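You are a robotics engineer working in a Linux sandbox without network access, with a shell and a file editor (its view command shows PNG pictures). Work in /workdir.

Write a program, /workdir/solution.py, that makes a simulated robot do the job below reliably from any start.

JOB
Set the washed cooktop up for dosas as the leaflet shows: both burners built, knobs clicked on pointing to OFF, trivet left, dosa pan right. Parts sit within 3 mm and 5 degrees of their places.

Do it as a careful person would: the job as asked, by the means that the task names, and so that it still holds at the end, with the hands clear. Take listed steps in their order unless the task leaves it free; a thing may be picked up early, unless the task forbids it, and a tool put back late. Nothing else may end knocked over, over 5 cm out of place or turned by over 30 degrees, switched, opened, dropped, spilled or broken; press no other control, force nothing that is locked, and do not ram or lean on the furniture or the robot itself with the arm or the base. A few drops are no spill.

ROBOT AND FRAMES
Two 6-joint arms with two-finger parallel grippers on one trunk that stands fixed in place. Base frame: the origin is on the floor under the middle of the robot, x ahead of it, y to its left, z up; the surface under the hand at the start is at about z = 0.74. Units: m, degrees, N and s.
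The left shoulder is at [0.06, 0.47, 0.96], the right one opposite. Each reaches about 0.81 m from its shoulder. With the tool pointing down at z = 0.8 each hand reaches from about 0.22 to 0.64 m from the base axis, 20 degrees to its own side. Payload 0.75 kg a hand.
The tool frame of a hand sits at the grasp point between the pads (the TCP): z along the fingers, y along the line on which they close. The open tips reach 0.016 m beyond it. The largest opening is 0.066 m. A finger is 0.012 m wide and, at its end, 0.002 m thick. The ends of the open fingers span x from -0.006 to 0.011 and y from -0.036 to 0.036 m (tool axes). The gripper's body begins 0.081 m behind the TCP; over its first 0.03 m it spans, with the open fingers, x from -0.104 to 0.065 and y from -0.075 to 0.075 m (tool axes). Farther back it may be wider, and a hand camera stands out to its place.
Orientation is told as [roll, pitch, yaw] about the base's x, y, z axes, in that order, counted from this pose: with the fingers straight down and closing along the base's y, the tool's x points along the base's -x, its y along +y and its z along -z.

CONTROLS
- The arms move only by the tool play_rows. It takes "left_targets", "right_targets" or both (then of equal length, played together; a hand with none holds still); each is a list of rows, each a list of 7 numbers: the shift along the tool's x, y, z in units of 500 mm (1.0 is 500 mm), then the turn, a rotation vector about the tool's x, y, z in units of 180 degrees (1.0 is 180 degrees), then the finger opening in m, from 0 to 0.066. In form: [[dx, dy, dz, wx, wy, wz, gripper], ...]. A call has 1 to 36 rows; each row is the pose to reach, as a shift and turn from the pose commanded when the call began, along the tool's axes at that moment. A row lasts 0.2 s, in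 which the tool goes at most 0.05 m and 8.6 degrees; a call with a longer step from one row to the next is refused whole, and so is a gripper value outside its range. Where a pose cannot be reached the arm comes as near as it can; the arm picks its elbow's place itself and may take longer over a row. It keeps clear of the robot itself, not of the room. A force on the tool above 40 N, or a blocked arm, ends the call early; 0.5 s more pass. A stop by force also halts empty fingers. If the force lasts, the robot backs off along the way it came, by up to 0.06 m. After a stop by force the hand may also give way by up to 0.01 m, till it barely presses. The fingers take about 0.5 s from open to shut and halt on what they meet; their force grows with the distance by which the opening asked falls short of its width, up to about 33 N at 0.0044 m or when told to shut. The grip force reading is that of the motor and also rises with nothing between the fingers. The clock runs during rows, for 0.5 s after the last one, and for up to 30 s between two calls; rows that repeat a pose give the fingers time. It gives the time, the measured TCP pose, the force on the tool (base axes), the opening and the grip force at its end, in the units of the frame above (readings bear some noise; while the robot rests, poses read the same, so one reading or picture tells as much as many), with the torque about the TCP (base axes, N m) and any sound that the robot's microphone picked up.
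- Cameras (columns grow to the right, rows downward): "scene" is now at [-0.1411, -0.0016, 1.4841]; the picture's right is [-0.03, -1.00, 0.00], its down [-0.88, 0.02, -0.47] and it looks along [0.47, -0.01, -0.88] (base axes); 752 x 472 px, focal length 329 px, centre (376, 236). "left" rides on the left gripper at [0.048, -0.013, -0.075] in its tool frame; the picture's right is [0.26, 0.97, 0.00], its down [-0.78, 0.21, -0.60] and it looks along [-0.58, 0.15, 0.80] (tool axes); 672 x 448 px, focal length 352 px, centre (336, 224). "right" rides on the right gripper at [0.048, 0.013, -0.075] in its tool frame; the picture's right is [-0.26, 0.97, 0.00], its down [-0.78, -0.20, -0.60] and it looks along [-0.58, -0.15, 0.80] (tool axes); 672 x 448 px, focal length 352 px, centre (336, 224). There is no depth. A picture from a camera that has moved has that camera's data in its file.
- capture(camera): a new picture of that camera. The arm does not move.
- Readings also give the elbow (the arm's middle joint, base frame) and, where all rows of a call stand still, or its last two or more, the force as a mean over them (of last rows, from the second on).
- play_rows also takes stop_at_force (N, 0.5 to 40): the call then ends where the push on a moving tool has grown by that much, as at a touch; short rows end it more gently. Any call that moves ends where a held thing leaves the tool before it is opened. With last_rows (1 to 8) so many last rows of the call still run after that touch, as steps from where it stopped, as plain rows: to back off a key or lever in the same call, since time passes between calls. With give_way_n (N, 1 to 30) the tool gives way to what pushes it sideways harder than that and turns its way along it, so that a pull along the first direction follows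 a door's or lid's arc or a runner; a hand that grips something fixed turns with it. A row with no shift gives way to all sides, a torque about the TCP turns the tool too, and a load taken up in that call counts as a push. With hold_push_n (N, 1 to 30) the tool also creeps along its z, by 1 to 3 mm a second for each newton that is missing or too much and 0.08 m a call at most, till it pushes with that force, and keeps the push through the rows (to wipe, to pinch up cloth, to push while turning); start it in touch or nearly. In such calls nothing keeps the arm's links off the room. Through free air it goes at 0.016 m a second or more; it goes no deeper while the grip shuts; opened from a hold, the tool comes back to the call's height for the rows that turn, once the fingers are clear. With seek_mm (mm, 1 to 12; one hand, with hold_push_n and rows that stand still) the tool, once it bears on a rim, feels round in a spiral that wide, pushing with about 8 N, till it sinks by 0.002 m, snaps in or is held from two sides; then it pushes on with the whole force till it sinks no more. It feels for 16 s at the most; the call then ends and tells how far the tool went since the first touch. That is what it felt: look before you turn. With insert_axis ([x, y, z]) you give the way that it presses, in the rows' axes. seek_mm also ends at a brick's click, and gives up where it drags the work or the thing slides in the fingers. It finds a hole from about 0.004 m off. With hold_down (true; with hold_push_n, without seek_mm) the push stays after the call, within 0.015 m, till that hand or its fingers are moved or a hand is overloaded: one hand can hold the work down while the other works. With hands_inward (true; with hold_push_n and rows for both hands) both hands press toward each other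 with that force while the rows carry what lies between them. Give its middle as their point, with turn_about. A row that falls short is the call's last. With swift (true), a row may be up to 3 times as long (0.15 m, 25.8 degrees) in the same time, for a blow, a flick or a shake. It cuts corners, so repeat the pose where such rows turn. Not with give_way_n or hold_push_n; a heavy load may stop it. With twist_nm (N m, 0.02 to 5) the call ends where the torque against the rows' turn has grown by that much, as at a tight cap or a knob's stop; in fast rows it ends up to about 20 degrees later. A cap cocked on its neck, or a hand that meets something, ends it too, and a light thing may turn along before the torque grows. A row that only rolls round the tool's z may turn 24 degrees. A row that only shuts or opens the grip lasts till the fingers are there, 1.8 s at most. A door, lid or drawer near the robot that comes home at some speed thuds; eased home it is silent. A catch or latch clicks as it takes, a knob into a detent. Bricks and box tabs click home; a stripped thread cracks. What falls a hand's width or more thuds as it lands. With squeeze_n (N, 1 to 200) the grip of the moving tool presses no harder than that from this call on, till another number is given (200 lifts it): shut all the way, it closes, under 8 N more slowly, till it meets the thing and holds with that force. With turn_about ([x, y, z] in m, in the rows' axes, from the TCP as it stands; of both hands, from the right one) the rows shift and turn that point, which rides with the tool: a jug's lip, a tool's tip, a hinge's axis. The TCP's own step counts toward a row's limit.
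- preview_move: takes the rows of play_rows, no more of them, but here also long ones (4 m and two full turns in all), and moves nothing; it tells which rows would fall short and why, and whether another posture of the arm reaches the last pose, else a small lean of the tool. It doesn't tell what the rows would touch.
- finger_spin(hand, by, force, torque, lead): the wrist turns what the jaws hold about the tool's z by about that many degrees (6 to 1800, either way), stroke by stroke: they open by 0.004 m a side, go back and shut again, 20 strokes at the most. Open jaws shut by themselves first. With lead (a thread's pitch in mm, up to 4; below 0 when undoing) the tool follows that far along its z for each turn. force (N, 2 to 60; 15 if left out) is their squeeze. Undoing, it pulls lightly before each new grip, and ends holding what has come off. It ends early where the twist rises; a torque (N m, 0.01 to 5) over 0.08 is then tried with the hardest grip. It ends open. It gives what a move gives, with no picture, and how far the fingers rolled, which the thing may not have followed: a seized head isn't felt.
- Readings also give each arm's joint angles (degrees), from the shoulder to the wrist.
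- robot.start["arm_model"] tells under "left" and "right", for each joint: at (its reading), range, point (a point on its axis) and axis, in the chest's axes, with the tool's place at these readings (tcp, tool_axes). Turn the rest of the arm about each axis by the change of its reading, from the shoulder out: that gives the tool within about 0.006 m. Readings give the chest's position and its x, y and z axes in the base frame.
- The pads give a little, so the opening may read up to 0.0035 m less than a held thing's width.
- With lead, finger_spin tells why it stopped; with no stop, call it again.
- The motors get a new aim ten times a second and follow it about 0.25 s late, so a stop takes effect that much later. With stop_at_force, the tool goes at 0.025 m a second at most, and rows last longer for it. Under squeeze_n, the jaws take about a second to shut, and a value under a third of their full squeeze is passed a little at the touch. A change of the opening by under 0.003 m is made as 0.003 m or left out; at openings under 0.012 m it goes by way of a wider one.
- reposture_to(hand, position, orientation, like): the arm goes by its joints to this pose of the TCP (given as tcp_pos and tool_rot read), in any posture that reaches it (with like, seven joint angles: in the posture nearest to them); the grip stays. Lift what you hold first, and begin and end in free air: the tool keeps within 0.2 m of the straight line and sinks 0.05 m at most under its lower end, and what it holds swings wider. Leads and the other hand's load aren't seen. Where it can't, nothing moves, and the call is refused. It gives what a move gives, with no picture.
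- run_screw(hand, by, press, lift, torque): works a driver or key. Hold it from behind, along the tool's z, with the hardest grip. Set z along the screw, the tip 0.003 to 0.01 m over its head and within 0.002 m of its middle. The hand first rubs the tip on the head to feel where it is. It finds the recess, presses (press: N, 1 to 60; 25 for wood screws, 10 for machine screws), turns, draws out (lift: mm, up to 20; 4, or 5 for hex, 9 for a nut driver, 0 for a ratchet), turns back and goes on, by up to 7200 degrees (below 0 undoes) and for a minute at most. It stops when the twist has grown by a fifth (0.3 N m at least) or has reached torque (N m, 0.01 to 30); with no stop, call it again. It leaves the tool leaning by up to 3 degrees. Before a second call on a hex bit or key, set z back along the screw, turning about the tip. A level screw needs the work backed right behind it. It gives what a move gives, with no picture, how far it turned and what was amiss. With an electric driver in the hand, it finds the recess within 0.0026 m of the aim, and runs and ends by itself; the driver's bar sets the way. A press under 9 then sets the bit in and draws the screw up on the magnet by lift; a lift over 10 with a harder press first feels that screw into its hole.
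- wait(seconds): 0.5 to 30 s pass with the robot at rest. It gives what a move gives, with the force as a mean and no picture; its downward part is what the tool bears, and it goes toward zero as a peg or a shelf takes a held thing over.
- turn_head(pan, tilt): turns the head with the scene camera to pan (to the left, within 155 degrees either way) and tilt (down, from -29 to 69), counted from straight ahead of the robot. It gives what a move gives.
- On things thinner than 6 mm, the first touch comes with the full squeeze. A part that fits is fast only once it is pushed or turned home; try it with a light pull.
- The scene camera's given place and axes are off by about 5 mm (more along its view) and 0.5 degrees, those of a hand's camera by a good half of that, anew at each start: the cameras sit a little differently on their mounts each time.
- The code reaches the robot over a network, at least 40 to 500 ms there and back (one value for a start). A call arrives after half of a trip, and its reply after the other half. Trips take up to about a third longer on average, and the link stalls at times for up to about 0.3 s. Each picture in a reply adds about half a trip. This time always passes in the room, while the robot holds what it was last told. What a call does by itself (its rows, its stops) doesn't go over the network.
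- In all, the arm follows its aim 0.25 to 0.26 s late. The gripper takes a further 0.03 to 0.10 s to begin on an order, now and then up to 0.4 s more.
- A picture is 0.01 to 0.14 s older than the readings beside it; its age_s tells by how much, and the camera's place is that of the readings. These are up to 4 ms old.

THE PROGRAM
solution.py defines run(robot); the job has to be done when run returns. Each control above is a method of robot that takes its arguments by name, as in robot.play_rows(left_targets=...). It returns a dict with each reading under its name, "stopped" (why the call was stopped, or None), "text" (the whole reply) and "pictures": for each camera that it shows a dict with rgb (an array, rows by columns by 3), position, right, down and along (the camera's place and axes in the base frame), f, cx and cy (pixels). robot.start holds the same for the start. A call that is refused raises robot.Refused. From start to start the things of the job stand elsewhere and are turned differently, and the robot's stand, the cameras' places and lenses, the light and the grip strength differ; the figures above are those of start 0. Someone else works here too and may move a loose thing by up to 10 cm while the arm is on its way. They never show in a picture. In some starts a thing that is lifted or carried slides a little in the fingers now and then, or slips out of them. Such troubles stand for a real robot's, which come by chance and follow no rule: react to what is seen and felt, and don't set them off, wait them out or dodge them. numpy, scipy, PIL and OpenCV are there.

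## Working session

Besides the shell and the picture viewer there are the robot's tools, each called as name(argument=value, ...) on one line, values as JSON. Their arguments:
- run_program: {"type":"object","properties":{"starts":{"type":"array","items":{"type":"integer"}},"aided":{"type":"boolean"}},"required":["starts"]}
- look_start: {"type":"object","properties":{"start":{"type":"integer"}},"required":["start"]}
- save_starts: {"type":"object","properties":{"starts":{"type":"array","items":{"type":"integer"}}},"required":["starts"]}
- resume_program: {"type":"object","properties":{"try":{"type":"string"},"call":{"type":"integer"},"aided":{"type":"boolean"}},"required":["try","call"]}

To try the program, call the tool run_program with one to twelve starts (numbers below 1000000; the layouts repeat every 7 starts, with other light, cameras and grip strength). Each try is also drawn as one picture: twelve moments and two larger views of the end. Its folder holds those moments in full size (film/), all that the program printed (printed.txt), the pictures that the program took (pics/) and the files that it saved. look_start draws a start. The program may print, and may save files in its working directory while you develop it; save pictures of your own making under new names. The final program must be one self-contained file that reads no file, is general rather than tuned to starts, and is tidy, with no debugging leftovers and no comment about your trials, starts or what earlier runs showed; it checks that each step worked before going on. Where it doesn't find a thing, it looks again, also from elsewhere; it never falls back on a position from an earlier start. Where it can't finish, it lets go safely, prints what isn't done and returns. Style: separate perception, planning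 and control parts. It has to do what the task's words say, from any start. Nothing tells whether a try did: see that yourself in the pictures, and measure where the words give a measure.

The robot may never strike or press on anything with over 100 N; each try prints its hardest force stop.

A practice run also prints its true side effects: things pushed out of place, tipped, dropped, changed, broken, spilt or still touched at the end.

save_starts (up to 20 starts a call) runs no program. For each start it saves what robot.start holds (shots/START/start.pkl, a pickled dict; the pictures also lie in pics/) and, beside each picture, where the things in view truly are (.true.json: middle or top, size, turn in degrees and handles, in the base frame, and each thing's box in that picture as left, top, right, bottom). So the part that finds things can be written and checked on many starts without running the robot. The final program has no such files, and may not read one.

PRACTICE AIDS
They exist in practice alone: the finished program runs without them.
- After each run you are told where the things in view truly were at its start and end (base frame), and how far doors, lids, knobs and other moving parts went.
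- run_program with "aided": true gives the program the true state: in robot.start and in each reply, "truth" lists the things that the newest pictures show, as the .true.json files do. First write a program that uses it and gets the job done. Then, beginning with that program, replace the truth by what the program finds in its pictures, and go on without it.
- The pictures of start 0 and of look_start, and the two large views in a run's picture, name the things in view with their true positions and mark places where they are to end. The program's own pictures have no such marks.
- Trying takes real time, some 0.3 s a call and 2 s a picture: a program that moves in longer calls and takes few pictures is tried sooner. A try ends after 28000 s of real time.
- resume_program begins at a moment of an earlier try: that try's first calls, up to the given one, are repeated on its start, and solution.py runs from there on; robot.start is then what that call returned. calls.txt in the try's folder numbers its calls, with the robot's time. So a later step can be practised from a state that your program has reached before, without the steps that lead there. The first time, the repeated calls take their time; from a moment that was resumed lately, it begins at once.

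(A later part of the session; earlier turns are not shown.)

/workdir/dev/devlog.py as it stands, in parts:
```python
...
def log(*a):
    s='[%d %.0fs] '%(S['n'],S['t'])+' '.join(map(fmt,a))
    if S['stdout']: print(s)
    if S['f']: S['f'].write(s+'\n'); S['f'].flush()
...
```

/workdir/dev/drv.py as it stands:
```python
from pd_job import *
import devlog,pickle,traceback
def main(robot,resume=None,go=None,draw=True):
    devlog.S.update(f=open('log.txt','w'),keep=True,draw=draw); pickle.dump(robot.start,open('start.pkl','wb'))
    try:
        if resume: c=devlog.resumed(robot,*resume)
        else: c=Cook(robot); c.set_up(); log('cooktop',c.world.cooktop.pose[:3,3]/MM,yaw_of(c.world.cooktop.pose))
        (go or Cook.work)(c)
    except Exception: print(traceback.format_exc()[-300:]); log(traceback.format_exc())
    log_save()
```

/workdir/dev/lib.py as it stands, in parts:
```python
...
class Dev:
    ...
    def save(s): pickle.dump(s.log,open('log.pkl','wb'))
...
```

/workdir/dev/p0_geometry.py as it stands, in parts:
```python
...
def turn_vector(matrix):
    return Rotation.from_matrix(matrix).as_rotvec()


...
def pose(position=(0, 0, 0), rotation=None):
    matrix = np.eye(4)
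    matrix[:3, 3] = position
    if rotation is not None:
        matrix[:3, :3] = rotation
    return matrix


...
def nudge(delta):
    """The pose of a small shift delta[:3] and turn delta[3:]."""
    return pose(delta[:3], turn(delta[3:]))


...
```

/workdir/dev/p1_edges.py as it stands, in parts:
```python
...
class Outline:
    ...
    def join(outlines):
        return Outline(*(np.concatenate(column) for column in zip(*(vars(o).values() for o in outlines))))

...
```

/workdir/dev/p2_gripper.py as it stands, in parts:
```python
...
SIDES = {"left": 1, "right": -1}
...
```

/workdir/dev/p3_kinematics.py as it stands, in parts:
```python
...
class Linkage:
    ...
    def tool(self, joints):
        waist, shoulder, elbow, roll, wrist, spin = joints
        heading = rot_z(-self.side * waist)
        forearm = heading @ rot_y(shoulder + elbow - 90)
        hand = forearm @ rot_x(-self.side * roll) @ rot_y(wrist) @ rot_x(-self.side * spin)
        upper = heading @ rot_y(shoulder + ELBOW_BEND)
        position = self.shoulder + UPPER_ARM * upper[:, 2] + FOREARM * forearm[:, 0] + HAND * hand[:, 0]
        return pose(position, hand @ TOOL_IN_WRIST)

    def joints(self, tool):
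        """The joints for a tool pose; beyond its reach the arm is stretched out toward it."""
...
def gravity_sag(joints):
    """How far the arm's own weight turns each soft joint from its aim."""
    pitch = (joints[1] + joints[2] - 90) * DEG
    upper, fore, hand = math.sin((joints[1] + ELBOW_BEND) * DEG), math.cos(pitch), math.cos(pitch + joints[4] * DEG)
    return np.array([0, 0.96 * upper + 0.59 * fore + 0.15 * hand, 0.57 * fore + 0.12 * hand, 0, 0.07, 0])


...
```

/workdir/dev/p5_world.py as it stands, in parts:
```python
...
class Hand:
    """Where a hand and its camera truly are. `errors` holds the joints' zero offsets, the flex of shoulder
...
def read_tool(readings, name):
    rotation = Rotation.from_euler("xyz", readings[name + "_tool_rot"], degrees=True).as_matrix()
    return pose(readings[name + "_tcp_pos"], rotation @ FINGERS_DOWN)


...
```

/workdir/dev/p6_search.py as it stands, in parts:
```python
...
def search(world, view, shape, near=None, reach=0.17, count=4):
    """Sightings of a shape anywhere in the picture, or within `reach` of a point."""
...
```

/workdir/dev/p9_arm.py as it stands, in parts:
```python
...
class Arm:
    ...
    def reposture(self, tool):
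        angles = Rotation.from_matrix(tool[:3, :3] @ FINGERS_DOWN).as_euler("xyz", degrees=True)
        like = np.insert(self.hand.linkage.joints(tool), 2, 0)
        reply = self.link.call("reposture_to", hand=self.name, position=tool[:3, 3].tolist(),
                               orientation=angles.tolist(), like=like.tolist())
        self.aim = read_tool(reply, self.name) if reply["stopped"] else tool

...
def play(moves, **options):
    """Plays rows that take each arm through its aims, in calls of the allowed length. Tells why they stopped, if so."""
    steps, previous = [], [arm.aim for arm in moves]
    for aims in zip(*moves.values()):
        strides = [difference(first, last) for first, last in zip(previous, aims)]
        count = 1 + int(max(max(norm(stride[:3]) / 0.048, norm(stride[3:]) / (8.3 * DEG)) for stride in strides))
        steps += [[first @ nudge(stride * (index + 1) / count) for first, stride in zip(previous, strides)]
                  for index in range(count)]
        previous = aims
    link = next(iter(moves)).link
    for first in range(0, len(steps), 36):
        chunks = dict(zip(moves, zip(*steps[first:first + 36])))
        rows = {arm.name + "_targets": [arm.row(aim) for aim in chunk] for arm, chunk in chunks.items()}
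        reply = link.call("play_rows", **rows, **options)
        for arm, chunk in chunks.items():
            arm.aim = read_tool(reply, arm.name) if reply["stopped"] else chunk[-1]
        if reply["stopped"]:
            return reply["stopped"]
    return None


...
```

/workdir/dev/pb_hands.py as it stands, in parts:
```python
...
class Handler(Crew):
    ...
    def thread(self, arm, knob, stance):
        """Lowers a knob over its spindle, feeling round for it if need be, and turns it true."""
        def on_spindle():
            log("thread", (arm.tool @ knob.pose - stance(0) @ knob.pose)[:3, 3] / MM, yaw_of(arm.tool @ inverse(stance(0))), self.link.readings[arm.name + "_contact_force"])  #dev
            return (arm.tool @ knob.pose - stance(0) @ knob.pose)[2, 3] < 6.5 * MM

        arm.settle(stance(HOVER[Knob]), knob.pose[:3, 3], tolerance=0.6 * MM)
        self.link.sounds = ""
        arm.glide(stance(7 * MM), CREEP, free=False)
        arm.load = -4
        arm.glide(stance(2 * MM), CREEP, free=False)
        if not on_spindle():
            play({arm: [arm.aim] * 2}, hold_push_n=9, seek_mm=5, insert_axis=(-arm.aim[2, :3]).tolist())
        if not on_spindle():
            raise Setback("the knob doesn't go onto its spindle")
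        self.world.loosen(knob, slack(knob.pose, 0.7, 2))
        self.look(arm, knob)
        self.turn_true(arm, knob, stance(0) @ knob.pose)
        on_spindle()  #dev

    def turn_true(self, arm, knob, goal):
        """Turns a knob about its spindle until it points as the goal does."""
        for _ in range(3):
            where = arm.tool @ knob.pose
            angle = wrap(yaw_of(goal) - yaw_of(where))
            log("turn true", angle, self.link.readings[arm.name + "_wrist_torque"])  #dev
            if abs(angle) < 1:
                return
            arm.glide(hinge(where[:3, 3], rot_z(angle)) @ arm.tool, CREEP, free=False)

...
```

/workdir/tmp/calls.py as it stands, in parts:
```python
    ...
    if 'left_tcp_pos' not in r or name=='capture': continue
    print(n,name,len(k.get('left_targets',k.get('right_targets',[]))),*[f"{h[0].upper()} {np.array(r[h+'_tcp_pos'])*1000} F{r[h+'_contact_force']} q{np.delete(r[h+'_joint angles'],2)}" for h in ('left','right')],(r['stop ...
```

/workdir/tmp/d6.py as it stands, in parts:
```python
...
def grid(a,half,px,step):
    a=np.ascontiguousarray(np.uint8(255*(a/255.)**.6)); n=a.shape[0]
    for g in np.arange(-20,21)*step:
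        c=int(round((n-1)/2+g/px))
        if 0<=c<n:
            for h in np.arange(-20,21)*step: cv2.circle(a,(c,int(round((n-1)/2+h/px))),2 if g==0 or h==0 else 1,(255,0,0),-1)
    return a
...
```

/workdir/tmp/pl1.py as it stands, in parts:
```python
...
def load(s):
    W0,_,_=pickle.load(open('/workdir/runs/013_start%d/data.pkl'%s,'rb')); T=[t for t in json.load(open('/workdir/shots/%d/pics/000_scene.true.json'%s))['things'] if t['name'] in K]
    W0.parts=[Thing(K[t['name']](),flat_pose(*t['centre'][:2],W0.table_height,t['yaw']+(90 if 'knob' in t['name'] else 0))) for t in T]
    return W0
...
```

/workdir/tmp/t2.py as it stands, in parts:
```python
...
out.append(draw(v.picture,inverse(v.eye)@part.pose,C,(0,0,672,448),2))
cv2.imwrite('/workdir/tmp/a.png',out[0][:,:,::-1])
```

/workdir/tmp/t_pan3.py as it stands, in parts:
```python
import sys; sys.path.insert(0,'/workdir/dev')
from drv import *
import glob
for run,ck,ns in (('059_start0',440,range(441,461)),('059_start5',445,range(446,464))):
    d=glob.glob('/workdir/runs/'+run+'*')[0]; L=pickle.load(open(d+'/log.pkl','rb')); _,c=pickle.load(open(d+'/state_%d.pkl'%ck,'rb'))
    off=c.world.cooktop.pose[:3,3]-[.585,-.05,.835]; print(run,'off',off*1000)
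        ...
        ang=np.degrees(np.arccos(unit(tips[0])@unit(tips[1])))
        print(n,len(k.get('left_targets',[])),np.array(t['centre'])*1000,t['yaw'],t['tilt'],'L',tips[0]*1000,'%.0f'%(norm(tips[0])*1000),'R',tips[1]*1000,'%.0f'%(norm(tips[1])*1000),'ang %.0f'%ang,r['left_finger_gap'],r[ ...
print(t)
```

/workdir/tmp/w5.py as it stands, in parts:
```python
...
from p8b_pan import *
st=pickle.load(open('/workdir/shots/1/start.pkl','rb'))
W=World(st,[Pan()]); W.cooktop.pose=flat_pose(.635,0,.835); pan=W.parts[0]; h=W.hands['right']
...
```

```bash
cd /workdir; cat dev/p3_kinematics.py; cat > tmp/t_stiff.py <<'E'
import sys; sys.path.insert(0,'/workdir/dev')
from drv import *
import glob
rows=[]
for run in ('059_start0','059_start5','059_start6'):
    d=glob.glob('/workdir/runs/'+run+'*')[0]; L=pickle.load(open(d+'/log.pkl','rb')); st=pickle.load(open(d+'/start.pkl','rb'))
    hands={n:Hand(n,st) for n in SIDES}; aim={n:read_tool(st,n) for n in SIDES}
    for i,(name,k,r) in enumerate(L):
        if name=='reposture_to': aim[k['hand']]=pose(k['position'],Rotation.from_euler('xyz',k['orientation'],degrees=True).as_matrix()@FINGERS_DOWN)
        if name!='play_rows': continue
        for n in SIDES:
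            if n+'_targets' not in k: continue
            T=k[n+'_targets']
            aim[n]=read_tool(r,n) if r['stopped'] else aim[n]@nudge(np.array(T[-1][:6])*np.repeat([.5,np.pi],3))
            if r['stopped'] or len(T)>=36 or 'hold_push_n' in k: continue
            lk=hands[n].linkage; q=lk.joints(read_tool(r,n)); a=lk.joints(aim[n])
            tool=lk.tool(q); J=np.array([np.r_[(lk.tool(q+1e-3*e)-tool)[:3,3],turn_vector(lk.tool(q+1e-3*e)[:3,:3]@tool[:3,:3].T)]/(1e-3*DEG) for e in np.eye(6)])
            tau=-J@np.r_[r[n+'_contact_force'],r[n+'_wrist_torque']]
            rows.append(np.r_[a-q+gravity_sag(q),tau,len(k)>=2 and 'left_targets' in k and 'right_targets' in k,n=='left',i+1,q])
R=np.array(rows); np.save('/workdir/tmp/stiff.npy',R)
import matplotlib; matplotlib.use('Agg'); import matplotlib.pyplot as plt
f,ax=plt.subplots(2,3,figsize=(14,8))
for j,a in enumerate(ax.flat):
    a.scatter(R[:,j],R[:,6+j],c=R[:,12],s=6,cmap='coolwarm'); x=np.array([R[:,j].min(),R[:,j].max()]); a.plot(x,x*JOINT_STIFFNESS[j],'k',lw=.5); a.grid()
plt.tight_layout(); plt.savefig('/workdir/tmp/a.png',dpi=80)
E
python3 tmp/t_stiff.py
```

```text
from p2_gripper import *  #dev

# ======================================================================================
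# The arms' kinematics. Joints, in degrees: waist, shoulder, elbow, forearm roll, wrist, tool roll.
# ======================================================================================

UPPER_ARM, ELBOW_BEND = math.hypot(0.3, 0.06), math.degrees(math.atan2(0.06, 0.3))
FOREARM, HAND = 0.3, 0.1997
JOINT_RANGE = np.array([(-170, 170), (-100, 68), (22, 172), (-155, 155), (12, 122), (-168, 168)], float)
TOOL_IN_WRIST = np.array([[0.0, 0.0, 1.0], [0.0, 1.0, 0.0], [-1.0, 0.0, 0.0]])


class Linkage:
    """One arm's ideal chain from the shoulder to the TCP."""

    def __init__(self, side, shoulder):
        self.side, self.shoulder = side, np.asarray(shoulder, float)

    def tool(self, joints):
        waist, shoulder, elbow, roll, wrist, spin = joints
        heading = rot_z(-self.side * waist)
        forearm = heading @ rot_y(shoulder + elbow - 90)
        hand = forearm @ rot_x(-self.side * roll) @ rot_y(wrist) @ rot_x(-self.side * spin)
        upper = heading @ rot_y(shoulder + ELBOW_BEND)
        position = self.shoulder + UPPER_ARM * upper[:, 2] + FOREARM * forearm[:, 0] + HAND * hand[:, 0]
        return pose(position, hand @ TOOL_IN_WRIST)

    def joints(self, tool):
        """The joints for a tool pose; beyond its reach the arm is stretched out toward it."""
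        x, y, z = tool[:3, 3] - HAND * tool[:3, 2] - self.shoulder
        reach = min(max(math.sqrt(x * x + y * y + z * z), 0.02), UPPER_ARM + FOREARM - 1e-6)
        heading, rise = math.atan2(y, x) / DEG, math.atan2(z, math.hypot(x, y)) / DEG
        lift = math.acos((UPPER_ARM ** 2 + reach ** 2 - FOREARM ** 2) / (2 * UPPER_ARM * reach)) / DEG
        pitch = math.acos((FOREARM ** 2 + reach ** 2 - UPPER_ARM ** 2) / (2 * FOREARM * reach)) / DEG - rise
        shoulder = 90 - rise - lift - ELBOW_BEND
        hand = (rot_z(heading) @ rot_y(pitch)).T @ tool[:3, :3] @ TOOL_IN_WRIST.T
        roll, spin = math.atan2(hand[1, 0], -hand[2, 0]) / DEG, math.atan2(hand[0, 1], hand[0, 2]) / DEG
        wrist = math.acos(max(-1.0, min(1.0, hand[0, 0]))) / DEG
        return np.array([-self.side * heading, shoulder, pitch + 90 - shoulder,
                         -self.side * roll, wrist, -self.side * spin])

    def jacobian(self, joints):
        """The TCP's shift for each degree of each joint."""
        here = self.tool(joints)[:3, 3]
        return np.array([(self.tool(joints + 0.01 * step)[:3, 3] - here) / 0.01 for step in np.eye(6)]).T


def joint_margin(joints):
    """Degrees between the joints and the nearest end of their working ranges."""
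    return float(min((joints - JOINT_RANGE[:, 0]).min(), (JOINT_RANGE[:, 1] - joints).min()))


def gravity_sag(joints):
    """How far the arm's own weight turns each soft joint from its aim."""
    pitch = (joints[1] + joints[2] - 90) * DEG
    upper, fore, hand = math.sin((joints[1] + ELBOW_BEND) * DEG), math.cos(pitch), math.cos(pitch + joints[4] * DEG)
    return np.array([0, 0.96 * upper + 0.59 * fore + 0.15 * hand, 0.57 * fore + 0.12 * hand, 0, 0.07, 0])


def joint_friction(joints):
    """How far each joint trails its aim through friction."""
    return np.array([0.24, 0.25 + 0.44 * abs(gravity_sag(joints)[1]), 0.47, 0.17, 0.13, 0.32])Traceback (most recent call last):
  File "/workdir/tmp/t_stiff.py", line 21, in <module>
    import matplotlib; matplotlib.use('Agg'); import matplotlib.pyplot as plt
    ^^^^^^^^^^^^^^^^^
ModuleNotFoundError: No module named 'matplotlib'
```

View /workdir/tmp/a.png

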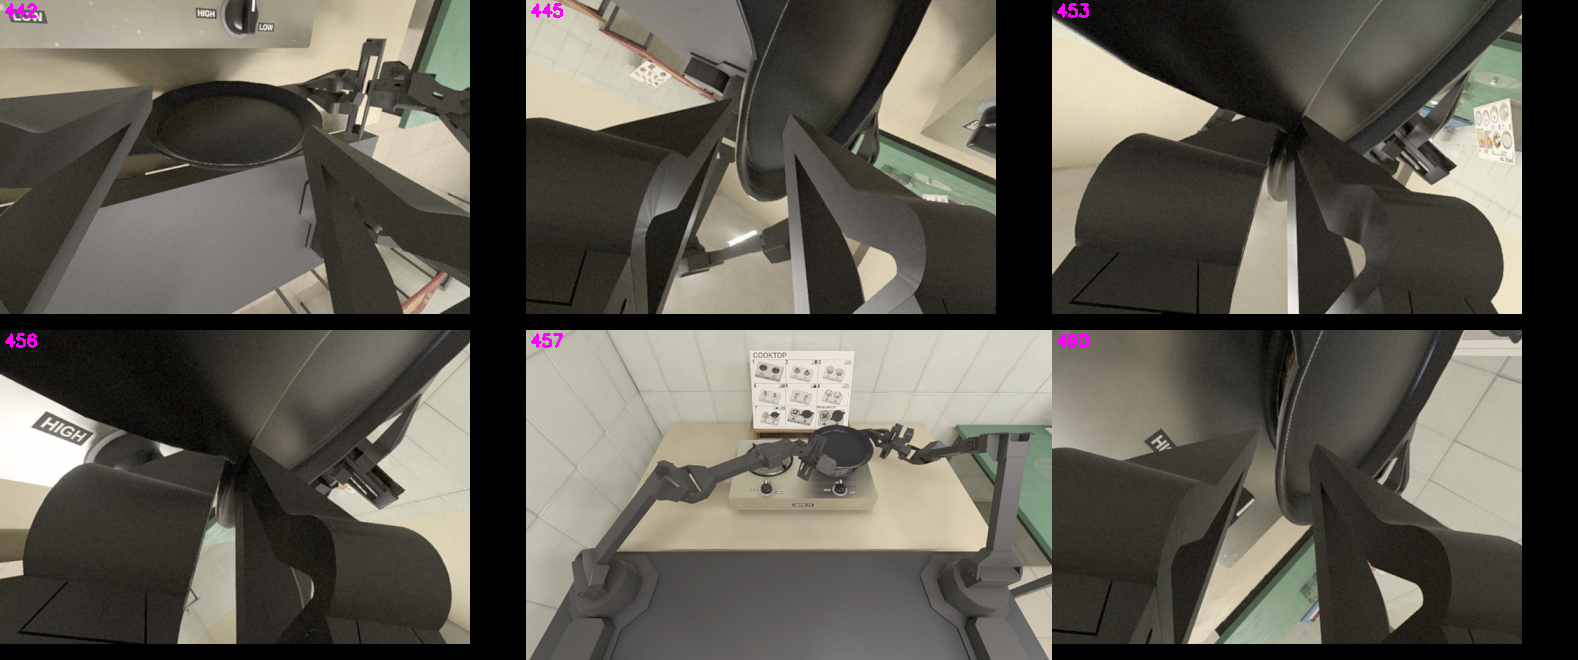

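```bash
cd /workdir; python3 - <<'E'
import numpy as np
np.set_printoptions(suppress=True,linewidth=200,precision=2)
R=np.load('tmp/stiff.npy')
for j in range(6):
    out=[]
    for sel in (R[:,12]==0,R[:,12]==1):
        x,y=R[sel,j],R[sel,6+j]; k=np.polyfit(x,y,1); out.append('K %.3f b %.2f res %.3f range %.1f..%.1f'%(k[0],k[1],np.std(y-np.polyval(k,x)),x.min(),x.max()))
    print(j,' | '.join(out))
S=R[R[:,12]==1]
for r in S[:44:1][::3]: print(int(r[14]),'LR'[1-int(r[13])],r[:6],r[6:12])
E
```

```text
0 K -0.030 b 0.02 res 0.349 range -0.9..3.8 | K 1.381 b 0.19 res 0.687 range -0.5..1.3
1 K 0.471 b -0.52 res 1.271 range -0.9..3.9 | K 1.597 b -3.38 res 1.638 range -1.9..0.6
2 K 0.511 b 0.02 res 1.331 range -3.0..2.7 | K 0.810 b -1.64 res 1.439 range -1.8..0.2
3 K 0.041 b 0.01 res 0.174 range -2.7..1.8 | K 0.703 b 0.21 res 0.440 range -0.9..2.7
4 K 0.079 b -0.03 res 0.819 range -1.3..2.6 | K 1.646 b 0.44 res 0.929 range -1.1..1.1
5 K -0.010 b 0.00 res 0.069 range -1.0..3.4 | K 0.470 b 0.01 res 0.161 range -0.8..1.4
449 L [-0.11 -0.43 -0.65  1.87  0.39  0.42] [-1.8  -4.1  -3.34  1.75 -0.97  0.23]
450 R [-0.13 -0.02 -0.47  0.33  0.25  1.02] [ 0.13 -2.61 -1.65  1.05  0.51  0.36]
452 L [ 0.62 -0.51 -0.82  1.69  0.28  0.19] [ 2.51 -3.5  -0.73  0.92  1.59 -0.05]
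455 R [-0.39 -0.3  -0.37  0.3   0.44  0.73] [-0.39 -4.73 -2.43  1.11  1.45  0.36]
461 L [ 0.03 -1.82 -0.77  0.13 -0.23  0.18] [ 0.57 -6.16 -2.7   0.31  0.05 -0.05]
464 R [-0.49 -0.3  -0.39  0.36  0.7   0.39] [-0.27 -3.83 -2.58  1.3   1.37  0.44]
470 L [ 0.02 -0.68 -0.44  0.57 -0.62 -0.16] [ 0.21 -3.31 -1.17  0.27 -0.02  0.09]
471 R [-0.07 -0.03 -0.07 -0.03  0.27  0.19] [ 1.09 -3.41 -0.88  0.17  1.69  0.28]
497 L [-0.14 -0.65 -1.   -0.87 -0.64  0.23] [ 0.   -4.58 -3.37 -0.68 -1.48  0.14]
498 R [-0.27  0.07 -0.54  0.83  0.71  0.47] [ 0.38 -3.19 -1.95  1.16  1.13  0.38]
454 L [ 0.08 -0.33 -0.59  2.06  0.09  0.2 ] [ 0.83 -2.04 -0.53  0.72  0.46  0.18]
455 R [ 0.33 -0.33 -0.15  0.75  0.39  0.6 ] [ 0.26 -0.89  0.2   0.46  0.82  0.4 ]
457 L [ 1.26 -1.01 -0.76  1.56 -0.35 -0.64] [ 1.61 -5.33 -3.88  1.69 -0.2  -0.57]
460 R [ 0.13 -0.94 -0.47  0.86  1.11  0.47] [ 0.43 -3.71 -1.96  0.7   1.36  0.39]
650 L [ 0.04  0.1  -0.19  2.6  -0.1  -0.34] [-0.17 -4.81 -3.71  1.97 -0.69 -0.2 ]
```

```bash
cd /workdir; python3 - <<'E'
import numpy as np
np.set_printoptions(suppress=True,linewidth=200,precision=2)
R=np.load('tmp/stiff.npy')
for j in range(6):
    out=[]
    for sel in (R[:,12]==0,(R[:,12]==1)&(R[:,13]==1),(R[:,12]==1)&(R[:,13]==0)):
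        x,y=R[sel,6+j],R[sel,j]; k=np.polyfit(x,y,1); k0=x@y/(x@x); out.append('1/K %.2f b %.2f res %.2f (K0 %.2f) sdtau %.2f n%d'%(k[0],k[1],np.std(y-np.polyval(k,x)),1/k0,x.std(),len(x)))
    print(j,' | '.join(out))
E
```

```text
0 1/K -0.21 b 0.46 res 0.94 (K0 -5.36) sdtau 0.35 n1570 | 1/K 0.20 b 0.20 res 0.27 (K0 3.63) sdtau 1.07 n33 | 1/K 0.22 b -0.09 res 0.21 (K0 7.63) sdtau 0.45 n33
1 1/K 0.17 b 0.68 res 0.77 (K0 11.06) sdtau 1.33 n1570 | 1/K 0.20 b 0.29 res 0.52 (K0 6.84) sdtau 1.60 n33 | 1/K 0.04 b -0.11 res 0.29 (K0 14.81) sdtau 1.93 n33
2 1/K 0.13 b -0.26 res 0.66 (K0 7.08) sdtau 1.38 n1570 | 1/K 0.03 b -0.52 res 0.48 (K0 5.84) sdtau 1.78 n33 | 1/K 0.13 b -0.12 res 0.14 (K0 5.72) sdtau 1.07 n33
3 1/K 0.92 b -0.42 res 0.82 (K0 0.99) sdtau 0.18 n1570 | 1/K 1.09 b 0.25 res 0.31 (K0 0.83) sdtau 0.96 n33 | 1/K 0.29 b 0.30 res 0.41 (K0 1.69) sdtau 0.33 n33
4 1/K 0.06 b 0.43 res 0.70 (K0 16.06) sdtau 0.82 n1570 | 1/K 0.17 b -0.09 res 0.38 (K0 6.42) sdtau 1.23 n33 | 1/K 0.23 b 0.11 res 0.28 (K0 3.41) sdtau 0.85 n33
5 1/K -1.70 b 0.50 res 0.91 (K0 -0.56) sdtau 0.07 n1570 | 1/K 1.17 b -0.04 res 0.20 (K0 0.79) sdtau 0.21 n33 | 1/K 0.97 b 0.27 res 0.34 (K0 0.59) sdtau 0.09 n33
```

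```bash
cd /workdir; python3 - <<'E'
import numpy as np
np.set_printoptions(suppress=True,linewidth=200,precision=2)
R=np.load('tmp/stiff.npy')
cuts=np.r_[0,np.flatnonzero(np.diff(R[:,14])<0)+1,len(R)]
for a,b in zip(cuts,cuts[1:]):
  for side in (1,0):
    S=R[a:b]; S=S[(S[:,13]==side)&(S[:,12]==0)]
    print('LR'[1-side],*[f"{lo}:{np.round(np.median(S[(S[:,14]>=lo)&(S[:,14]<hi),:6],0),1)}" for lo,hi in ((0,200),(200,440),(520,650),(720,1000))])
S=np.vstack([R[a:b][R[a:b,14]<440] for a,b in zip(cuts,cuts[1:])])
for j in range(6):
    x,y=S[:,6+j],S[:,j]; k=np.polyfit(x,y,1); print(j,'1/K %.2f b %.2f res %.2f sdtau %.2f'%(k[0],k[1],np.std(y-np.polyval(k,x)),x.std()))
E
```

```text
L 0:[ 0.  0. -0.  0.  0. -0.] 200:[-0.  -0.1 -0.4 -0.   0.2 -0. ] 520:[ 1.   0.8 -0.7 -1.6  1.5  2. ] 720:[ 1.2  0.8 -0.7 -1.6  1.5  2.1]
R 0:[-0.   0.   0.  -0.  -0.1 -0. ] 200:[-0.   0.3  0.2 -0.3  0.   0.2] 520:[ 1.2  1.6 -0.8 -1.2  1.   1.4] 720:[ 1.1  1.6 -0.7 -1.2  0.9  1.5]
L 0:[ 0.  -0.   0.  -0.  -0.1 -0. ] 200:[ 0.   0.  -0.1 -0.  -0.   0. ] 520:[ 1.4  1.5 -1.6 -2.2  1.9  2.1] 720:[ 1.1  1.6 -1.7 -2.1  2.   1.9]
R 0:[-0.  -0.   0.   0.  -0.1  0. ] 200:[-0.  -0.1  0.1  0.1  0.   0.1] 520:[ 1.4  1.7 -0.6 -1.3  0.9  1.3] 720:[ 1.   1.8 -0.6 -1.5  0.9  1.2]
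L 0:[ 0.  0. -0. -0. -0.  0.] 200:[ 0.   0.7  0.5 -0.2 -0.   0. ] 520:[-0.   1.   0.5 -0.4  0.1  0.1] 720:[ 1.2  1.3 -1.3 -1.9  1.2  1.7]
R 0:[-0.  -0.1  0.1 -0.  -0.1 -0. ] 200:[-0.1 -0.   0.1 -0.  -0.1  0. ] 520:[-0.2 -0.2  0.   0.1  0.2 -0.1] 720:[ 1.1  1.8 -1.1 -1.4  1.2  1.5]
0 1/K 0.08 b -0.01 res 0.17 sdtau 0.36
1 1/K 0.21 b 0.19 res 0.39 sdtau 1.65
2 1/K 0.11 b 0.08 res 0.37 sdtau 1.58
3 1/K 0.43 b -0.08 res 0.37 sdtau 0.17
4 1/K 0.13 b -0.03 res 0.26 sdtau 0.89
5 1/K 0.74 b 0.07 res 0.29 sdtau 0.06
```

```bash
cd /workdir; grep -h "reared" runs/059_start[056]/log.txt | grep -v TRUTH | cut -c1-130; grep -h "TRUTH reared" runs/059_start[056]/log.txt | cut -c1-170; python3 - <<'E'
import pickle
L=pickle.load(open('/workdir/runs/059_start5/log.pkl','rb')); print(L[462][2]['text'][:700])
E
grep -n "knob" runs/059_start4/log.txt | sed -n 1,1p;  awk '/^\[219 /{p=1} /^\[281 /{p=0} p' runs/059_start4/log.txt | grep "turn true\|press\|heard\|TRUTH\|thread\|gap" | cut -c1-170
```

```text
[434 1104s] reared 5.5 [6.65 3.24 7.52] [-2.4  -0.88  1.79] [0.7, 3.1, -6.7]
[435 1109s] reared 4.3 [ 0.93 -1.82  4.91] [-1.03 -1.35  0.38] [1.2, -0.3, -11.0]
[436 1116s] reared 4.3 [-1.56 -2.82  3.41] [-0.69 -0.62  1.08] [-2.9, 1.5, -9.2]
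[437 1123s] reared 4.3 [ 0.13 -2.86  4.89] [-0.73 -0.77  0.01] [-7.9, 6.9, -2.2]
[439 1134s] reared 4.7 [ 9.21 -9.5   4.09] [-1.76 -1.85 -1.15] [0.9, -3.7, -0.1]
[439 1091s] reared 5.4 [7.39 0.13 6.45] [-1.76 -1.26  1.58] [0.7, 0.2, -4.9]
[440 1096s] reared 4.1 [ 2.17 -0.18  0.53] [-0.13 -0.07  0.62] [1.8, -2.8, -5.9]
[441 1103s] reared 4.8 [ 1.01  1.77 -0.37] [-0.04 -0.01 -0.06] [0.9, 2.9, -5.0]
[442 1110s] reared 4.8 [ 3.25  3.56 -0.38] [ 0.06  0.44 -0.64] [1.3, 0.5, -1.7]
[444 1121s] reared 5.8 [ 6.94 -8.19  1.21] [-1.56 -1.11 -0.63] [-0.9, -5.1, 5.7]
[633 1562s] reared 5.6 [6.63 0.79 6.31] [-1.87 -1.2   1.55] [0.0, 0.0, -6.1]
[634 1568s] reared 4.1 [ 1.24 -1.73  1.21] [-0.27 -0.42  0.51] [1.7, -3.4, -5.9]
[635 1574s] reared 4.7 [ 0.74  2.34 -0.34] [-0.08 -0.02 -0.29] [1.2, 2.2, -4.2]
[636 1581s] reared 4.7 [2.2  4.27 0.09] [-0.18  0.53 -0.91] [-0.4, 1.8, -1.5]
[638 1592s] reared 5.9 [ 4.94 -7.18  1.16] [-1.15 -1.27 -0.74] [-3.7, -3.2, 1.9]
[440 1134s] TRUTH reared Pan [ 292. -162.  862.] z [ 715. 1010.] yaw -83 tilt 83 | est-true [ 5.81 -5.49  4.31] dyaw 8.06 lean 85.8
[445 1121s] TRUTH reared Pan [ 299. -159.  860.] z [ 708. 1012.] yaw -86 tilt 79 | est-true [-6.35 -7.24  5.08] dyaw 11.4 lean 86.3
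[639 1592s] TRUTH reared Pan [ 299. -161.  860.] z [ 711. 1009.] yaw 94 tilt 78 | est-true [-9.44 -4.3   3.96] dyaw 11.5 lean 86.6
time_s: 1172.6
left_tcp_pos: [0.477, -0.1187, 0.8972]
left_tool_rot: [45.3, -10.5, -139.9]
left_contact_force: [-10.8, 15.2, -4.8]
left_wrist_torque: [-0.52, 0.09, 0.11]
left_finger_gap: 0.0041
left_gripper_force: 32.9
left_joint angles: [53.3, 55.7, 0.0, 42.8, 8.4, 35.8, -87.0]
left_elbow: [0.2282, 0.2439, 1.0799]
right_tcp_pos: [0.6417, -0.3361, 0.905]
right_tool_rot: [88.4, -5.0, -47.5]
right_contact_force: [0.0, 0.8, -5.4]
right_wrist_torque: [-0.19, -0.35, -0.24]
right_finger_gap: 0.0041
right_gripper_force: 33.1
right_joint angles: [-0.1, 42.0, 0.0, 98.9, 129.3, 60.9, -65.8]
right_elbow: [0.305, -0.4711, 1.143]
left joints allow a turn about the tool's z of: [80.0, -260.0]
right joints
74:[31 86s]   sighting knob [ 271.49 -106.43  741.78] 0.854 1.76
[219 595s] TRUTH left Knob [469. 135. 853.] z [837. 869.] yaw 1 tilt 0 | est-true [-1.    1.06  3.19] dyaw 0.459 lean 0.656
[224 610s] TRUTH before Knob [ 272. -107.  756.] z [740. 772.] yaw -85 tilt 0 | est-true [-0.58  0.09  2.24] dyaw 0.188 lean 0.572
[226 616s] gap 12.3 33.1
[228 619s] gap 12.3 in hand [ 0.3   0.34  1.2   1.31 -0.57  0.96] [0.5, 0.2, -1.2]
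[228 619s] TRUTH lifted Knob [ 273. -108.  795.] z [779. 811.] yaw -85 tilt 1 | est-true [-1.21 -0.82  1.62] dyaw 1.49 lean 1.53
[230 626s] TRUTH wider Knob [ 469. -134.  890.] z [874. 907.] yaw -1 tilt 1 | est-true [-6.24 -0.28 -4.49] dyaw 1.46 lean 10.4
[230 626s] gap 12.3 in hand [-8.6  -0.73 -5.26 -2.26  9.24  1.33] [-1.0, -0.9, -1.7]
[232 630s] TRUTH wider Knob [ 476. -136.  878.] z [857. 898.] yaw -1 tilt 9 | est-true [-0.62  0.84  1.41] dyaw 7.03 lean 6.55
[232 630s] TRUTH hover Knob [ 476. -136.  878.] z [857. 898.] yaw -1 tilt 9 | est-true [-0.62  0.84  1.41] dyaw 7.03 lean 6.55
[237 646s] thread [-0.6  -1.03  1.26] -0.0026 [4.7, 5.3, 5.7]
[237 646s] thread [-0.6  -1.03  1.26] -0.0026 [4.7, 5.3, 5.7]
[238 646s] turn true 1.45 [-0.21, 0.12, -0.08]
[239 649s] turn true 0.252 [-0.1, 0.1, -0.13]
[239 649s] thread [-0.54 -1.31  1.87] -0.252 [5.0, 3.3, 3.7]
[241 652s] press 16 [-0.19 -0.1  -0.39] [1.7, 2.0, 12.1] 
[243 656s] press 23 [ 0.41 -0.19 -1.29] [-0.9, -0.3, 16.7] 
[245 659s] press 28 [ 0.32 -0.09 -1.48] [4.0, 3.9, 21.4] 
[247 663s] press 33 [ 0.32  0.12 -1.98] [5.3, 5.7, 25.7] 
[248 665s]   > heard: snap
[249 665s] TRUTH down Knob [ 469. -135.  853.] z [837. 870.] yaw -5 tilt 2 | est-true [0.01 0.48 2.2 ] dyaw 5.77 lean 0.909
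[254 681s] TRUTH left Knob [ 469. -135.  853.] z [837. 869.] yaw -5 tilt 0 | est-true [-0.2   1.03  3.42] dyaw 0.608 lean 0.428
[257 692s] TRUTH wider Knob [ 469. -135.  853.] z [837. 869.] yaw -5 tilt 0 | est-true [0.75 0.45 4.64] dyaw -0.203 lean 0.755
[262 702s] TRUTH before Knob [ 469. -135.  853.] z [837. 869.] yaw -5 tilt 0 | est-true [0.27 1.22 1.49] dyaw -0.266 lean 1.07
[264 705s] gap 12.3 moved in hand [-0.33 -0.43  0.62  0.34  0.1   0.17]
[264 705s] TRUTH lifted Knob [ 469. -135.  853.] z [837. 869.] yaw -5 tilt 0 | est-true [-0.04  0.2   2.14] dyaw -0.0929 lean 0.841
[264 705s] turn true 4.46 [0.0, 0.13, 0.01]
[265 709s] turn true 0.559 [-0.02, 0.16, -0.15]
[267 712s] press 16 [ 0.3 -0.1  0.1] [1.2, 1.3, 14.2] 
[269 716s] press 23 [ 0.3  -0.09 -0.01] [5.9, 5.4, 21.7] 
[271 719s] press 28 [ 0.5  -0.09 -0.1 ] [-4.1, -3.1, 25.8] 
[273 722s] press 33 [ 0.3  -0.08 -1.61] [4.1, 3.3, 28.6] 
[275 724s] TRUTH down Knob [ 469. -135.  853.] z [837. 869.] yaw -5 tilt 0 | est-true [-0.02  0.52  0.62] dyaw 3.82 lean 0.76
[280 741s] TRUTH left Knob [ 469. -135.  853.] z [837. 869.] yaw -5 tilt 0 | est-true [-0.32  1.55  3.09] dyaw 0.546 lean 0.266
[288 762s] TRUTH before Knob [ 469. -135.  853.] z [837. 869.] yaw -5 tilt 0 | est-true [1.17 2.74 3.89] dyaw 0.714 lean 1.03
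[290 765s] gap 12.3 moved in hand [-1.09  0.72 -0.63 -0.01  5.56  0.53]
[290 765s] TRUTH lifted Knob [ 469. -135.  853.] z [837. 869.] yaw -5 tilt 0 | est-true [1.41 1.86 3.18] dyaw 1.2 lean 6.45
[290 765s] turn true 4.24 [-0.04, 0.14, 0.04]
[291 769s] turn true 0.844 [0.11, -0.02, -0.39]
[293 772s] press 16 [ 0.2 -0.1 -0.2] [1.3, 2.0, 15.1] 
[295 775s] press 23 [ 0.21 -0.28 -0.2 ] [3.2, 3.7, 21.1] 
[297 779s] press 28 [ 0.21 -0.28 -0.3 ] [-2.1, -0.7, 22.7] 
[299 782s] press 33 [ 0.41 -0.37 -2.91] [3.4, 3.8, 26.5] 
[301 784s] TRUTH down Knob [ 469. -135.  853.] z [837. 869.] yaw -5 tilt 0 | est-true [1.4  1.9  0.52] dyaw 4.51 lean 6.2
[306 800s] TRUTH left Knob [ 469. -135.  853.] z [837. 869.] yaw -5 tilt 0 | est-true [0.41 3.38 3.16] dyaw 0.797 lean 0.466
[309 812s] TRUTH wider Knob [ 469. -135.  853.] z [837. 869.] yaw -5 tilt 0 | est-true [1.55 2.49 4.22] dyaw -0.0538 lean 0.716
[314 821s] TRUTH before Knob [ 469. -135.  853.] z [837. 869.] yaw -5 tilt 0 | est-true [0.92 3.14 1.37] dyaw -0.0789 lean 0.572
[316 824s] gap 12.3 moved in hand [-0.37  0.28  0.32 -0.19  0.22  0.05]
[316 824s] TRUTH lifted Knob [ 469. -135.  853.] z [837. 869.] yaw -5 tilt 0 | est-true [0.71 2.34 1.69] dyaw -0.0284 lean 0.729
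[316 824s] turn true 4.56 [0.1, -0.05, -0.01]
[317 828s] turn true 0.856 [0.14, -0.06, -0.35]
[319 832s] press 16 [ 0.1  -0.19 -0.1 ] [-5.3, -3.5, 13.1] 
[321 835s] press 23 [ 0.3 -0.2 -0.2] [-0.6, -0.8, 21.9] 
[323 838s] press 28 [ 0.31 -0.48 -0.41] [-4.3, -3.5, 24.2] 
[325 842s] press 33 [ 0.61 -0.38 -2.41] [-1.7, -1.9, 27.8] 
[327 844s] TRUTH down Knob [ 469. -135.  853.] z [837. 869.] yaw -5 tilt 0 | est-true [ 1.08  2.51 -0.71] dyaw 3.68 lean 0.688
[332 860s] TRUTH left Knob [ 469. -135.  853.] z [837. 869.] yaw -5 tilt 0 | est-true [0.3  3.77 3.24] dyaw 0.626 lean 0.479
[339 879s] TRUTH before Knob [ 469. -135.  853.] z [837. 869.] yaw -5 tilt 0 | est-true [1.54 4.67 4.25] dyaw 1.05 lean 1.16
[341 882s] gap 12.3 moved in hand [-1.27 -0.89 -0.47 -0.34  1.62 -0.05]
[341 882s] TRUTH lifted Knob [ 469. -135.  853.] z [837. 869.] yaw -5 tilt 0 | est-true [1.07 3.92 3.99] dyaw 1.01 lean 2.81
[341 882s] turn true 4.84 [-0.09, 0.09, -0.01]
[342 886s] turn true 0.639 [0.08, -0.05, -0.17]
[344 889s] press 16 [ 0.2  -0.19 -0.2 ] [-2.3, -1.9, 13.2] 
[346 893s] press 23 [ 0.21 -0.19 -0.2 ] [-3.5, -3.0, 18.1] 
[348 896s] press 28 [ 0.31 -0.18 -0.39] [1.0, 0.2, 24.8] 
[350 899s] press 33 [ 0.32 -0.38 -1.29] [0.6, 1.1, 26.8] 
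[352 901s] TRUTH down Knob [ 469. -135.  853.] z [837. 869.] yaw -5 tilt 0 | est-true [1.05 3.82 3.  ] dyaw 5.2 lean 2.48
[357 918s] TRUTH left Knob [ 469. -135.  853.] z [837. 869.] yaw -5 tilt 0 | est-true [0.97 5.33 3.15] dyaw 0.609 lean 0.447
[360 930s] TRUTH wider Knob [ 469. -135.  853.] z [837. 869.] yaw -5 tilt 0 | est-true [1.83 4.57 4.37] dyaw -0.132 lean 0.808
[365 939s] TRUTH before Knob [ 469. -135.  853.] z [837. 869.] yaw -5 tilt 0 | est-true [2.04 4.95 4.38] dyaw 0.882 lean 0.993
[367 942s] gap 12.3 moved in hand [-0.75 -0.27 -1.81 -0.09  0.58 -0.44]
[367 942s] TRUTH lifted Knob [ 469. -135.  853.] z [837. 869.] yaw -5 tilt 0 | est-true [1.46 4.19 2.59] dyaw 0.436 lean 1.5
[367 942s] turn true 5.36 [-0.01, 0.16, 0.01]
[368 946s] turn true 0.459 [0.16, -0.14, -0.2]
[370 950s] press 16 [-0.1 -0.2 -0.3] [2.4, 2.9, 15.3] 
[372 953s] press 23 [ 0.01 -0.29 -0.3 ] [3.3, 2.3, 22.2] 
[374 956s] press 28 [ 0.01 -0.39 -0.4 ] [-3.0, -3.2, 23.0] 
[376 959s] press 33 [-0.09 -0.39 -1.01] [-1.9, -2.7, 27.8] 
[378 961s] TRUTH down Knob [ 469. -135.  853.] z [837. 869.] yaw -5 tilt 0 | est-true [0.96 4.31 1.87] dyaw 5.25 lean 1.38
[383 978s] TRUTH left Knob [ 469. -135.  853.] z [837. 869.] yaw -5 tilt 0 | est-true [0.82 5.63 3.14] dyaw 0.821 lean 0.491
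[390 996s] TRUTH before Knob [ 469. -135.  853.] z [837. 869.] yaw -5 tilt 0 | est-true [0.98 6.23 0.93] dyaw 1.61 lean 0.472
[392 999s] gap 12.3 moved in hand [-1.35 -0.26 -0.4  -1.26  0.53 -1.71]
[392 999s] TRUTH lifted Knob [ 469. -135.  853.] z [837. 869.] yaw -5 tilt 0 | est-true [-0.11  5.71  0.53] dyaw -0.101 lean 2.02
[392 999s] turn true 6.44 [-0.05, 0.14, 0.04]
[393 1004s] turn true 0.936 [0.02, -0.03, -0.4]
[395 1007s] press 16 [ 0.2  -0.09 -0.2 ] [-3.6, -4.4, 12.7] 
[397 1010s] press 23 [ 0.21 -0.17 -0.3 ] [-3.5, -2.5, 19.0] 
[399 1014s] press 28 [ 0.21 -0.18 -0.4 ] [-5.2, -3.7, 22.0] 
[401 1017s] press 33 [ 0.41 -0.38 -1.19] [-5.9, -3.5, 26.1] 
[403 1019s] TRUTH down Knob [ 469. -135.  853.] z [837. 869.] yaw -5 tilt 0 | est-true [ 0.1   5.52 -0.48] dyaw 5.3 lean 2.22
[408 1035s] TRUTH left Knob [ 469. -135.  853.] z [837. 869.] yaw -5 tilt 0 | est-true [1.29 6.73 3.02] dyaw 0.746 lean 0.48
[415 1054s] TRUTH before Knob [ 469. -135.  853.] z [837. 869.] yaw -5 tilt 0 | est-true [2.17 7.6  1.5 ] dyaw 0.34 lean 0.448
[417 1057s] gap 12.3 moved in hand [-1.34 -0.81 -0.71 -0.81  0.42 -0.1 ]
[417 1057s] TRUTH lifted Knob [ 469. -135.  853.] z [837. 869.] yaw -5 tilt 0 | est-true [0.77 6.57 1.  ] dyaw 0.142 lean 1.49
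[417 1057s] turn true 5.07 [0.04, -0.14, 0.0]
[418 1061s] turn true 0.573 [0.0, 0.11, -0.21]
[420 1064s] press 16 [ 0.31 -0.08  0.1 ] [-3.2, -3.3, 12.9] 
[422 1068s] press 23 [ 0.41 -0.09  0.  ] [-2.2, -2.4, 18.6] 
[424 1071s] press 28 [ 0.61 -0.28 -0.69] [-1.0, -0.2, 25.2] 
[426 1074s] press 33 [ 0.42 -0.18 -1.39] [-3.2, -0.5, 27.0] 
[428 1076s] TRUTH down Knob [ 469. -135.  853.] z [837. 869.] yaw -5 tilt 0 | est-true [ 1.07  6.47 -0.29] dyaw 4.64 lean 1.72
[433 1092s] TRUTH left Knob [ 469. -135.  853.] z [837. 869.] yaw -5 tilt 0 | est-true [1.74 7.59 2.98] dyaw 0.929 lean 0.4
[440 1111s] TRUTH before Knob [ 469. -135.  853.] z [837. 869.] yaw -5 tilt 0 | est-true [2.56 7.74 3.71] dyaw 1.13 lean 1.15
[442 1114s] gap 12.3 moved in hand [-1.04 -0.45 -1.67 -0.04  2.04 -0.33]
[442 1114s] TRUTH lifted Knob [ 469. -135.  853.] z [837. 869.] yaw -5 tilt 0 | est-true [2.04 7.08 2.05] dyaw 0.785 lean 3.13
[442 1114s] turn true 5.1 [0.01, 0.12, 0.0]
[443 1118s] turn true 0.905 [0.01, 0.05, -0.39]
[445 1121s] press 16 [ 0.2  -0.09 -0.2 ] [-2.4, -2.9, 13.7] 
[447 1125s] press 23 [ 0.21 -0.19 -0.2 ] [0.4, 0.5, 19.6] 
[449 1128s] press 28 [ 0.42 -0.17 -0.6 ] [5.5, 6.1, 27.3] 
[451 1131s] press 33 [ 0.52 -0.16 -2.2 ] [2.1, 1.4, 27.4] 
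[453 1133s] TRUTH down Knob [ 469. -135.  853.] z [837. 869.] yaw -5 tilt 0 | est-true [2.36 7.25 0.08] dyaw 4.89 lean 2.61
[458 1150s] TRUTH left Knob [ 469. -135.  853.] z [837. 869.] yaw -5 tilt 0 | est-true [2.   8.36 2.99] dyaw 0.929 lean 0.431
[461 1161s] TRUTH wider Knob [ 469. -135.  853.] z [837. 869.] yaw -5 tilt 0 | est-true [3.   8.01 4.11] dyaw 0.114 lean 0.807
[465 1169s] TRUTH before Knob [ 469. -135.  853.] z [837. 869.] yaw -5 tilt 0 | est-true [2.65 8.42 1.05] dyaw 0.257 lean 0.601
[467 1171s] gap 12.3 moved in hand [-0.55  0.68  0.39 -0.01  0.43  0.09]
[467 1171s] TRUTH lifted Knob [ 469. -135.  853.] z [837. 869.] yaw -5 tilt 0 | est-true [2.06 7.45 1.43] dyaw 0.346 lean 0.687
[467 1171s] turn true 4.72 [-0.14, 0.05, 0.03]
[468 1176s] turn true 0.824 [0.01, 0.0, -0.24]
[470 1179s] press 16 [ 0.11 -0.19 -0.11] [2.2, 0.6, 14.4] 
[472 1182s] press 23 [ 0.2 -0.2 -0.3] [-1.2, -0.5, 19.1] 
[474 1185s] press 28 [ 0.31 -0.29 -0.31] [2.7, 1.6, 26.1] 
[476 1189s] press 33 [ 0.61 -0.28 -1.01] [-2.5, -2.5, 26.0] 
[478 1191s] TRUTH down Knob [ 469. -135.  853.] z [837. 869.] yaw -5 tilt 0 | est-true [2.24 7.67 0.5 ] dyaw 4.16 lean 0.412
```

```bash
cd /workdir; cat > tmp/wider.py <<'E'
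import sys,re,glob,numpy as np
np.set_printoptions(suppress=True,precision=1,linewidth=200)
for d in sorted(glob.glob('/workdir/runs/'+sys.argv[1]+'*')):
    L=open(d+'/log.txt').read().split('\n'); off=np.zeros(3)
    vec=lambda s:np.array([float(x) for x in s.split()])
    for i,l in enumerate(L):
        m=re.search(r'est-true \[([^\]]*)\] dyaw (\S+) lean (\S+)',l)
        if m and 'TRUTH left' in l: off=vec(m[1])
        if 'TRUTH wider' in l and m and 'Pan' not in l:
            f=L[i-2]; tilt=re.search(r'tilt (\S+)',l)[1]
            print(d[-6:],l[1:4],re.search(r'fit \w+ (.*) OK',f)[1][-12:],'was',L[i-1].split()[-1],'now',re.search(r'sup (\S+)',f)[1],'moved',vec(re.search(r'\[([^\]]*)\] sd',f)[1]),'err',vec(m[1])-off,'dyaw',m[2],'lean',m[3],'/',tilt)
E
python3 tmp/wider.py 059 | awk '!($1=="start4" && $2>256)' | cut -c1-170
```

```text
Traceback (most recent call last):
  File "/workdir/tmp/wider.py", line 11, in <module>
    print(d[-6:],l[1:4],re.search(r'fit \w+ (.*) OK',f)[1][-12:],'was',L[i-1].split()[-1],'now',re.search(r'sup (\S+)',f)[1],'moved',vec(re.search(r'\[([^\]]*)\] sd',f)[1]),'err',vec(m[1])-off,'dyaw',m[2],'lean',m[3],'/',tilt)
                        ~~~~~~~~~~~~~~~~~~~~~~~~~~~~~~~^^^
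TypeError: 'NoneType' object is not subscriptable
```

```bash
cd /workdir; sed -i 's/f=L\[i-2\];/f=[x for x in L[i-4:i] if " fit " in x][-1];/; s/L\[i-1\].split()\[-1\]/[x for x in L[i-3:i] if "WIDER" in x][-1].split()[-1]/' tmp/wider.py; python3 tmp/wider.py 059 2>&1 | awk '!($1=="start4" && $2>256)' | cut -c1-170; grep -n "least_support" dev/p*.py | head
```

```text
start0 205 knob held was 0.683 now 0.746 moved [-0.7 -0.8 -0.3 -1.6  0.8 -0. ] err [-0.6  0.1 -2.8] dyaw -0.0898 lean 1.97 / 1
start0 212 knob held was 0.68 now 0.769 moved [-1.1  0.2  1.7  0.6  4.1 -0.2] err [-0.4  0.5 -1.6] dyaw -0.132 lean 3.45 / 4
start4 192 knob  was 0.791 now 0.883 moved [-1.2 -1.1  3.1  0.1  0.7 -2.6] err [-2.  -3.2  2.8] dyaw 0.427 lean 0.668 / 0
start4 230 knob held was 0.596 now 0.676 moved [-8.9 -1.  -6.3 -3.5  9.8  0.2] err [-5.2 -1.3 -7.7] dyaw 1.46 lean 10.4 / 1
start4 232 knob held was 0.549 now 0.672 moved [ 6.6 -0.4  7.7 -3.  -6.   5.7] err [ 0.4 -0.2 -1.8] dyaw 7.03 lean 6.55 / 9
start5 81  drip tray  was 0.642 now 0.755 moved [-0.1 -0.1  1.  -0.3  1.2  0. ] err [ 2.9 -0.   0.4] dyaw 0 lean 1.46 / 0
start6 246 knob held was 0.477 now 0.588 moved [-0.8  0.1  0.3  0.1  8.4 -1.8] err [3.4 3.9 0.4] dyaw -2.04 lean 8.36 / 1
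start6 269 knob  was 0.766 now 0.839 moved [-0.5 -0.2  1.9 -0.6  0.5 -0.1] err [-0.3 -0.1  1.6] dyaw -0.117 lean 0.343 / 0
start6 425 trivet held was 0.468 now 0.539 moved [ 2.5 -1.   6.9 -5.9  0.1  0.2] err [-3.5 -2.3 17.8] dyaw 0.246 lean 5.73 / 10
start6 427 trivet held was 0.345 now 0.562 moved [-0.1 -1.3  5.7 -4.9 -0.6 -0.3] err [-5.1 -2.2 14.7] dyaw -0.708 lean 4.88 / 6
dev/p4_shapes.py:35:    name, period, height, roughness, least_support = "cooktop", 360, 0.0, 0.0, 0.5
dev/p4_shapes.py:69:    """A loose part. A search tries it at `scan_turns`; `least_support` of its outline has to show."""
dev/p4_shapes.py:70:    period, roughness, scan_turns, least_support = 0, 0.0, (0,), 0.45
dev/p4_shapes.py:126:    name, roughness, least_support = "drip tray", 0.8 * MM, 0.3
dev/p4_shapes.py:156:    name, period, roughness, scan_turns, least_support = "trivet", 360, 1.0 * MM, range(0, 180, 9), 0.3
dev/p5_world.py:204:        good = fit.support >= strictness * thing.shape.least_support and fit.length >= 12 and fit.surprise < 5.5
dev/p6_search.py:55:    merit = fit.support * min(fit.length / (0.6 * whole + 1e-6), 1) / shape.least_support
```

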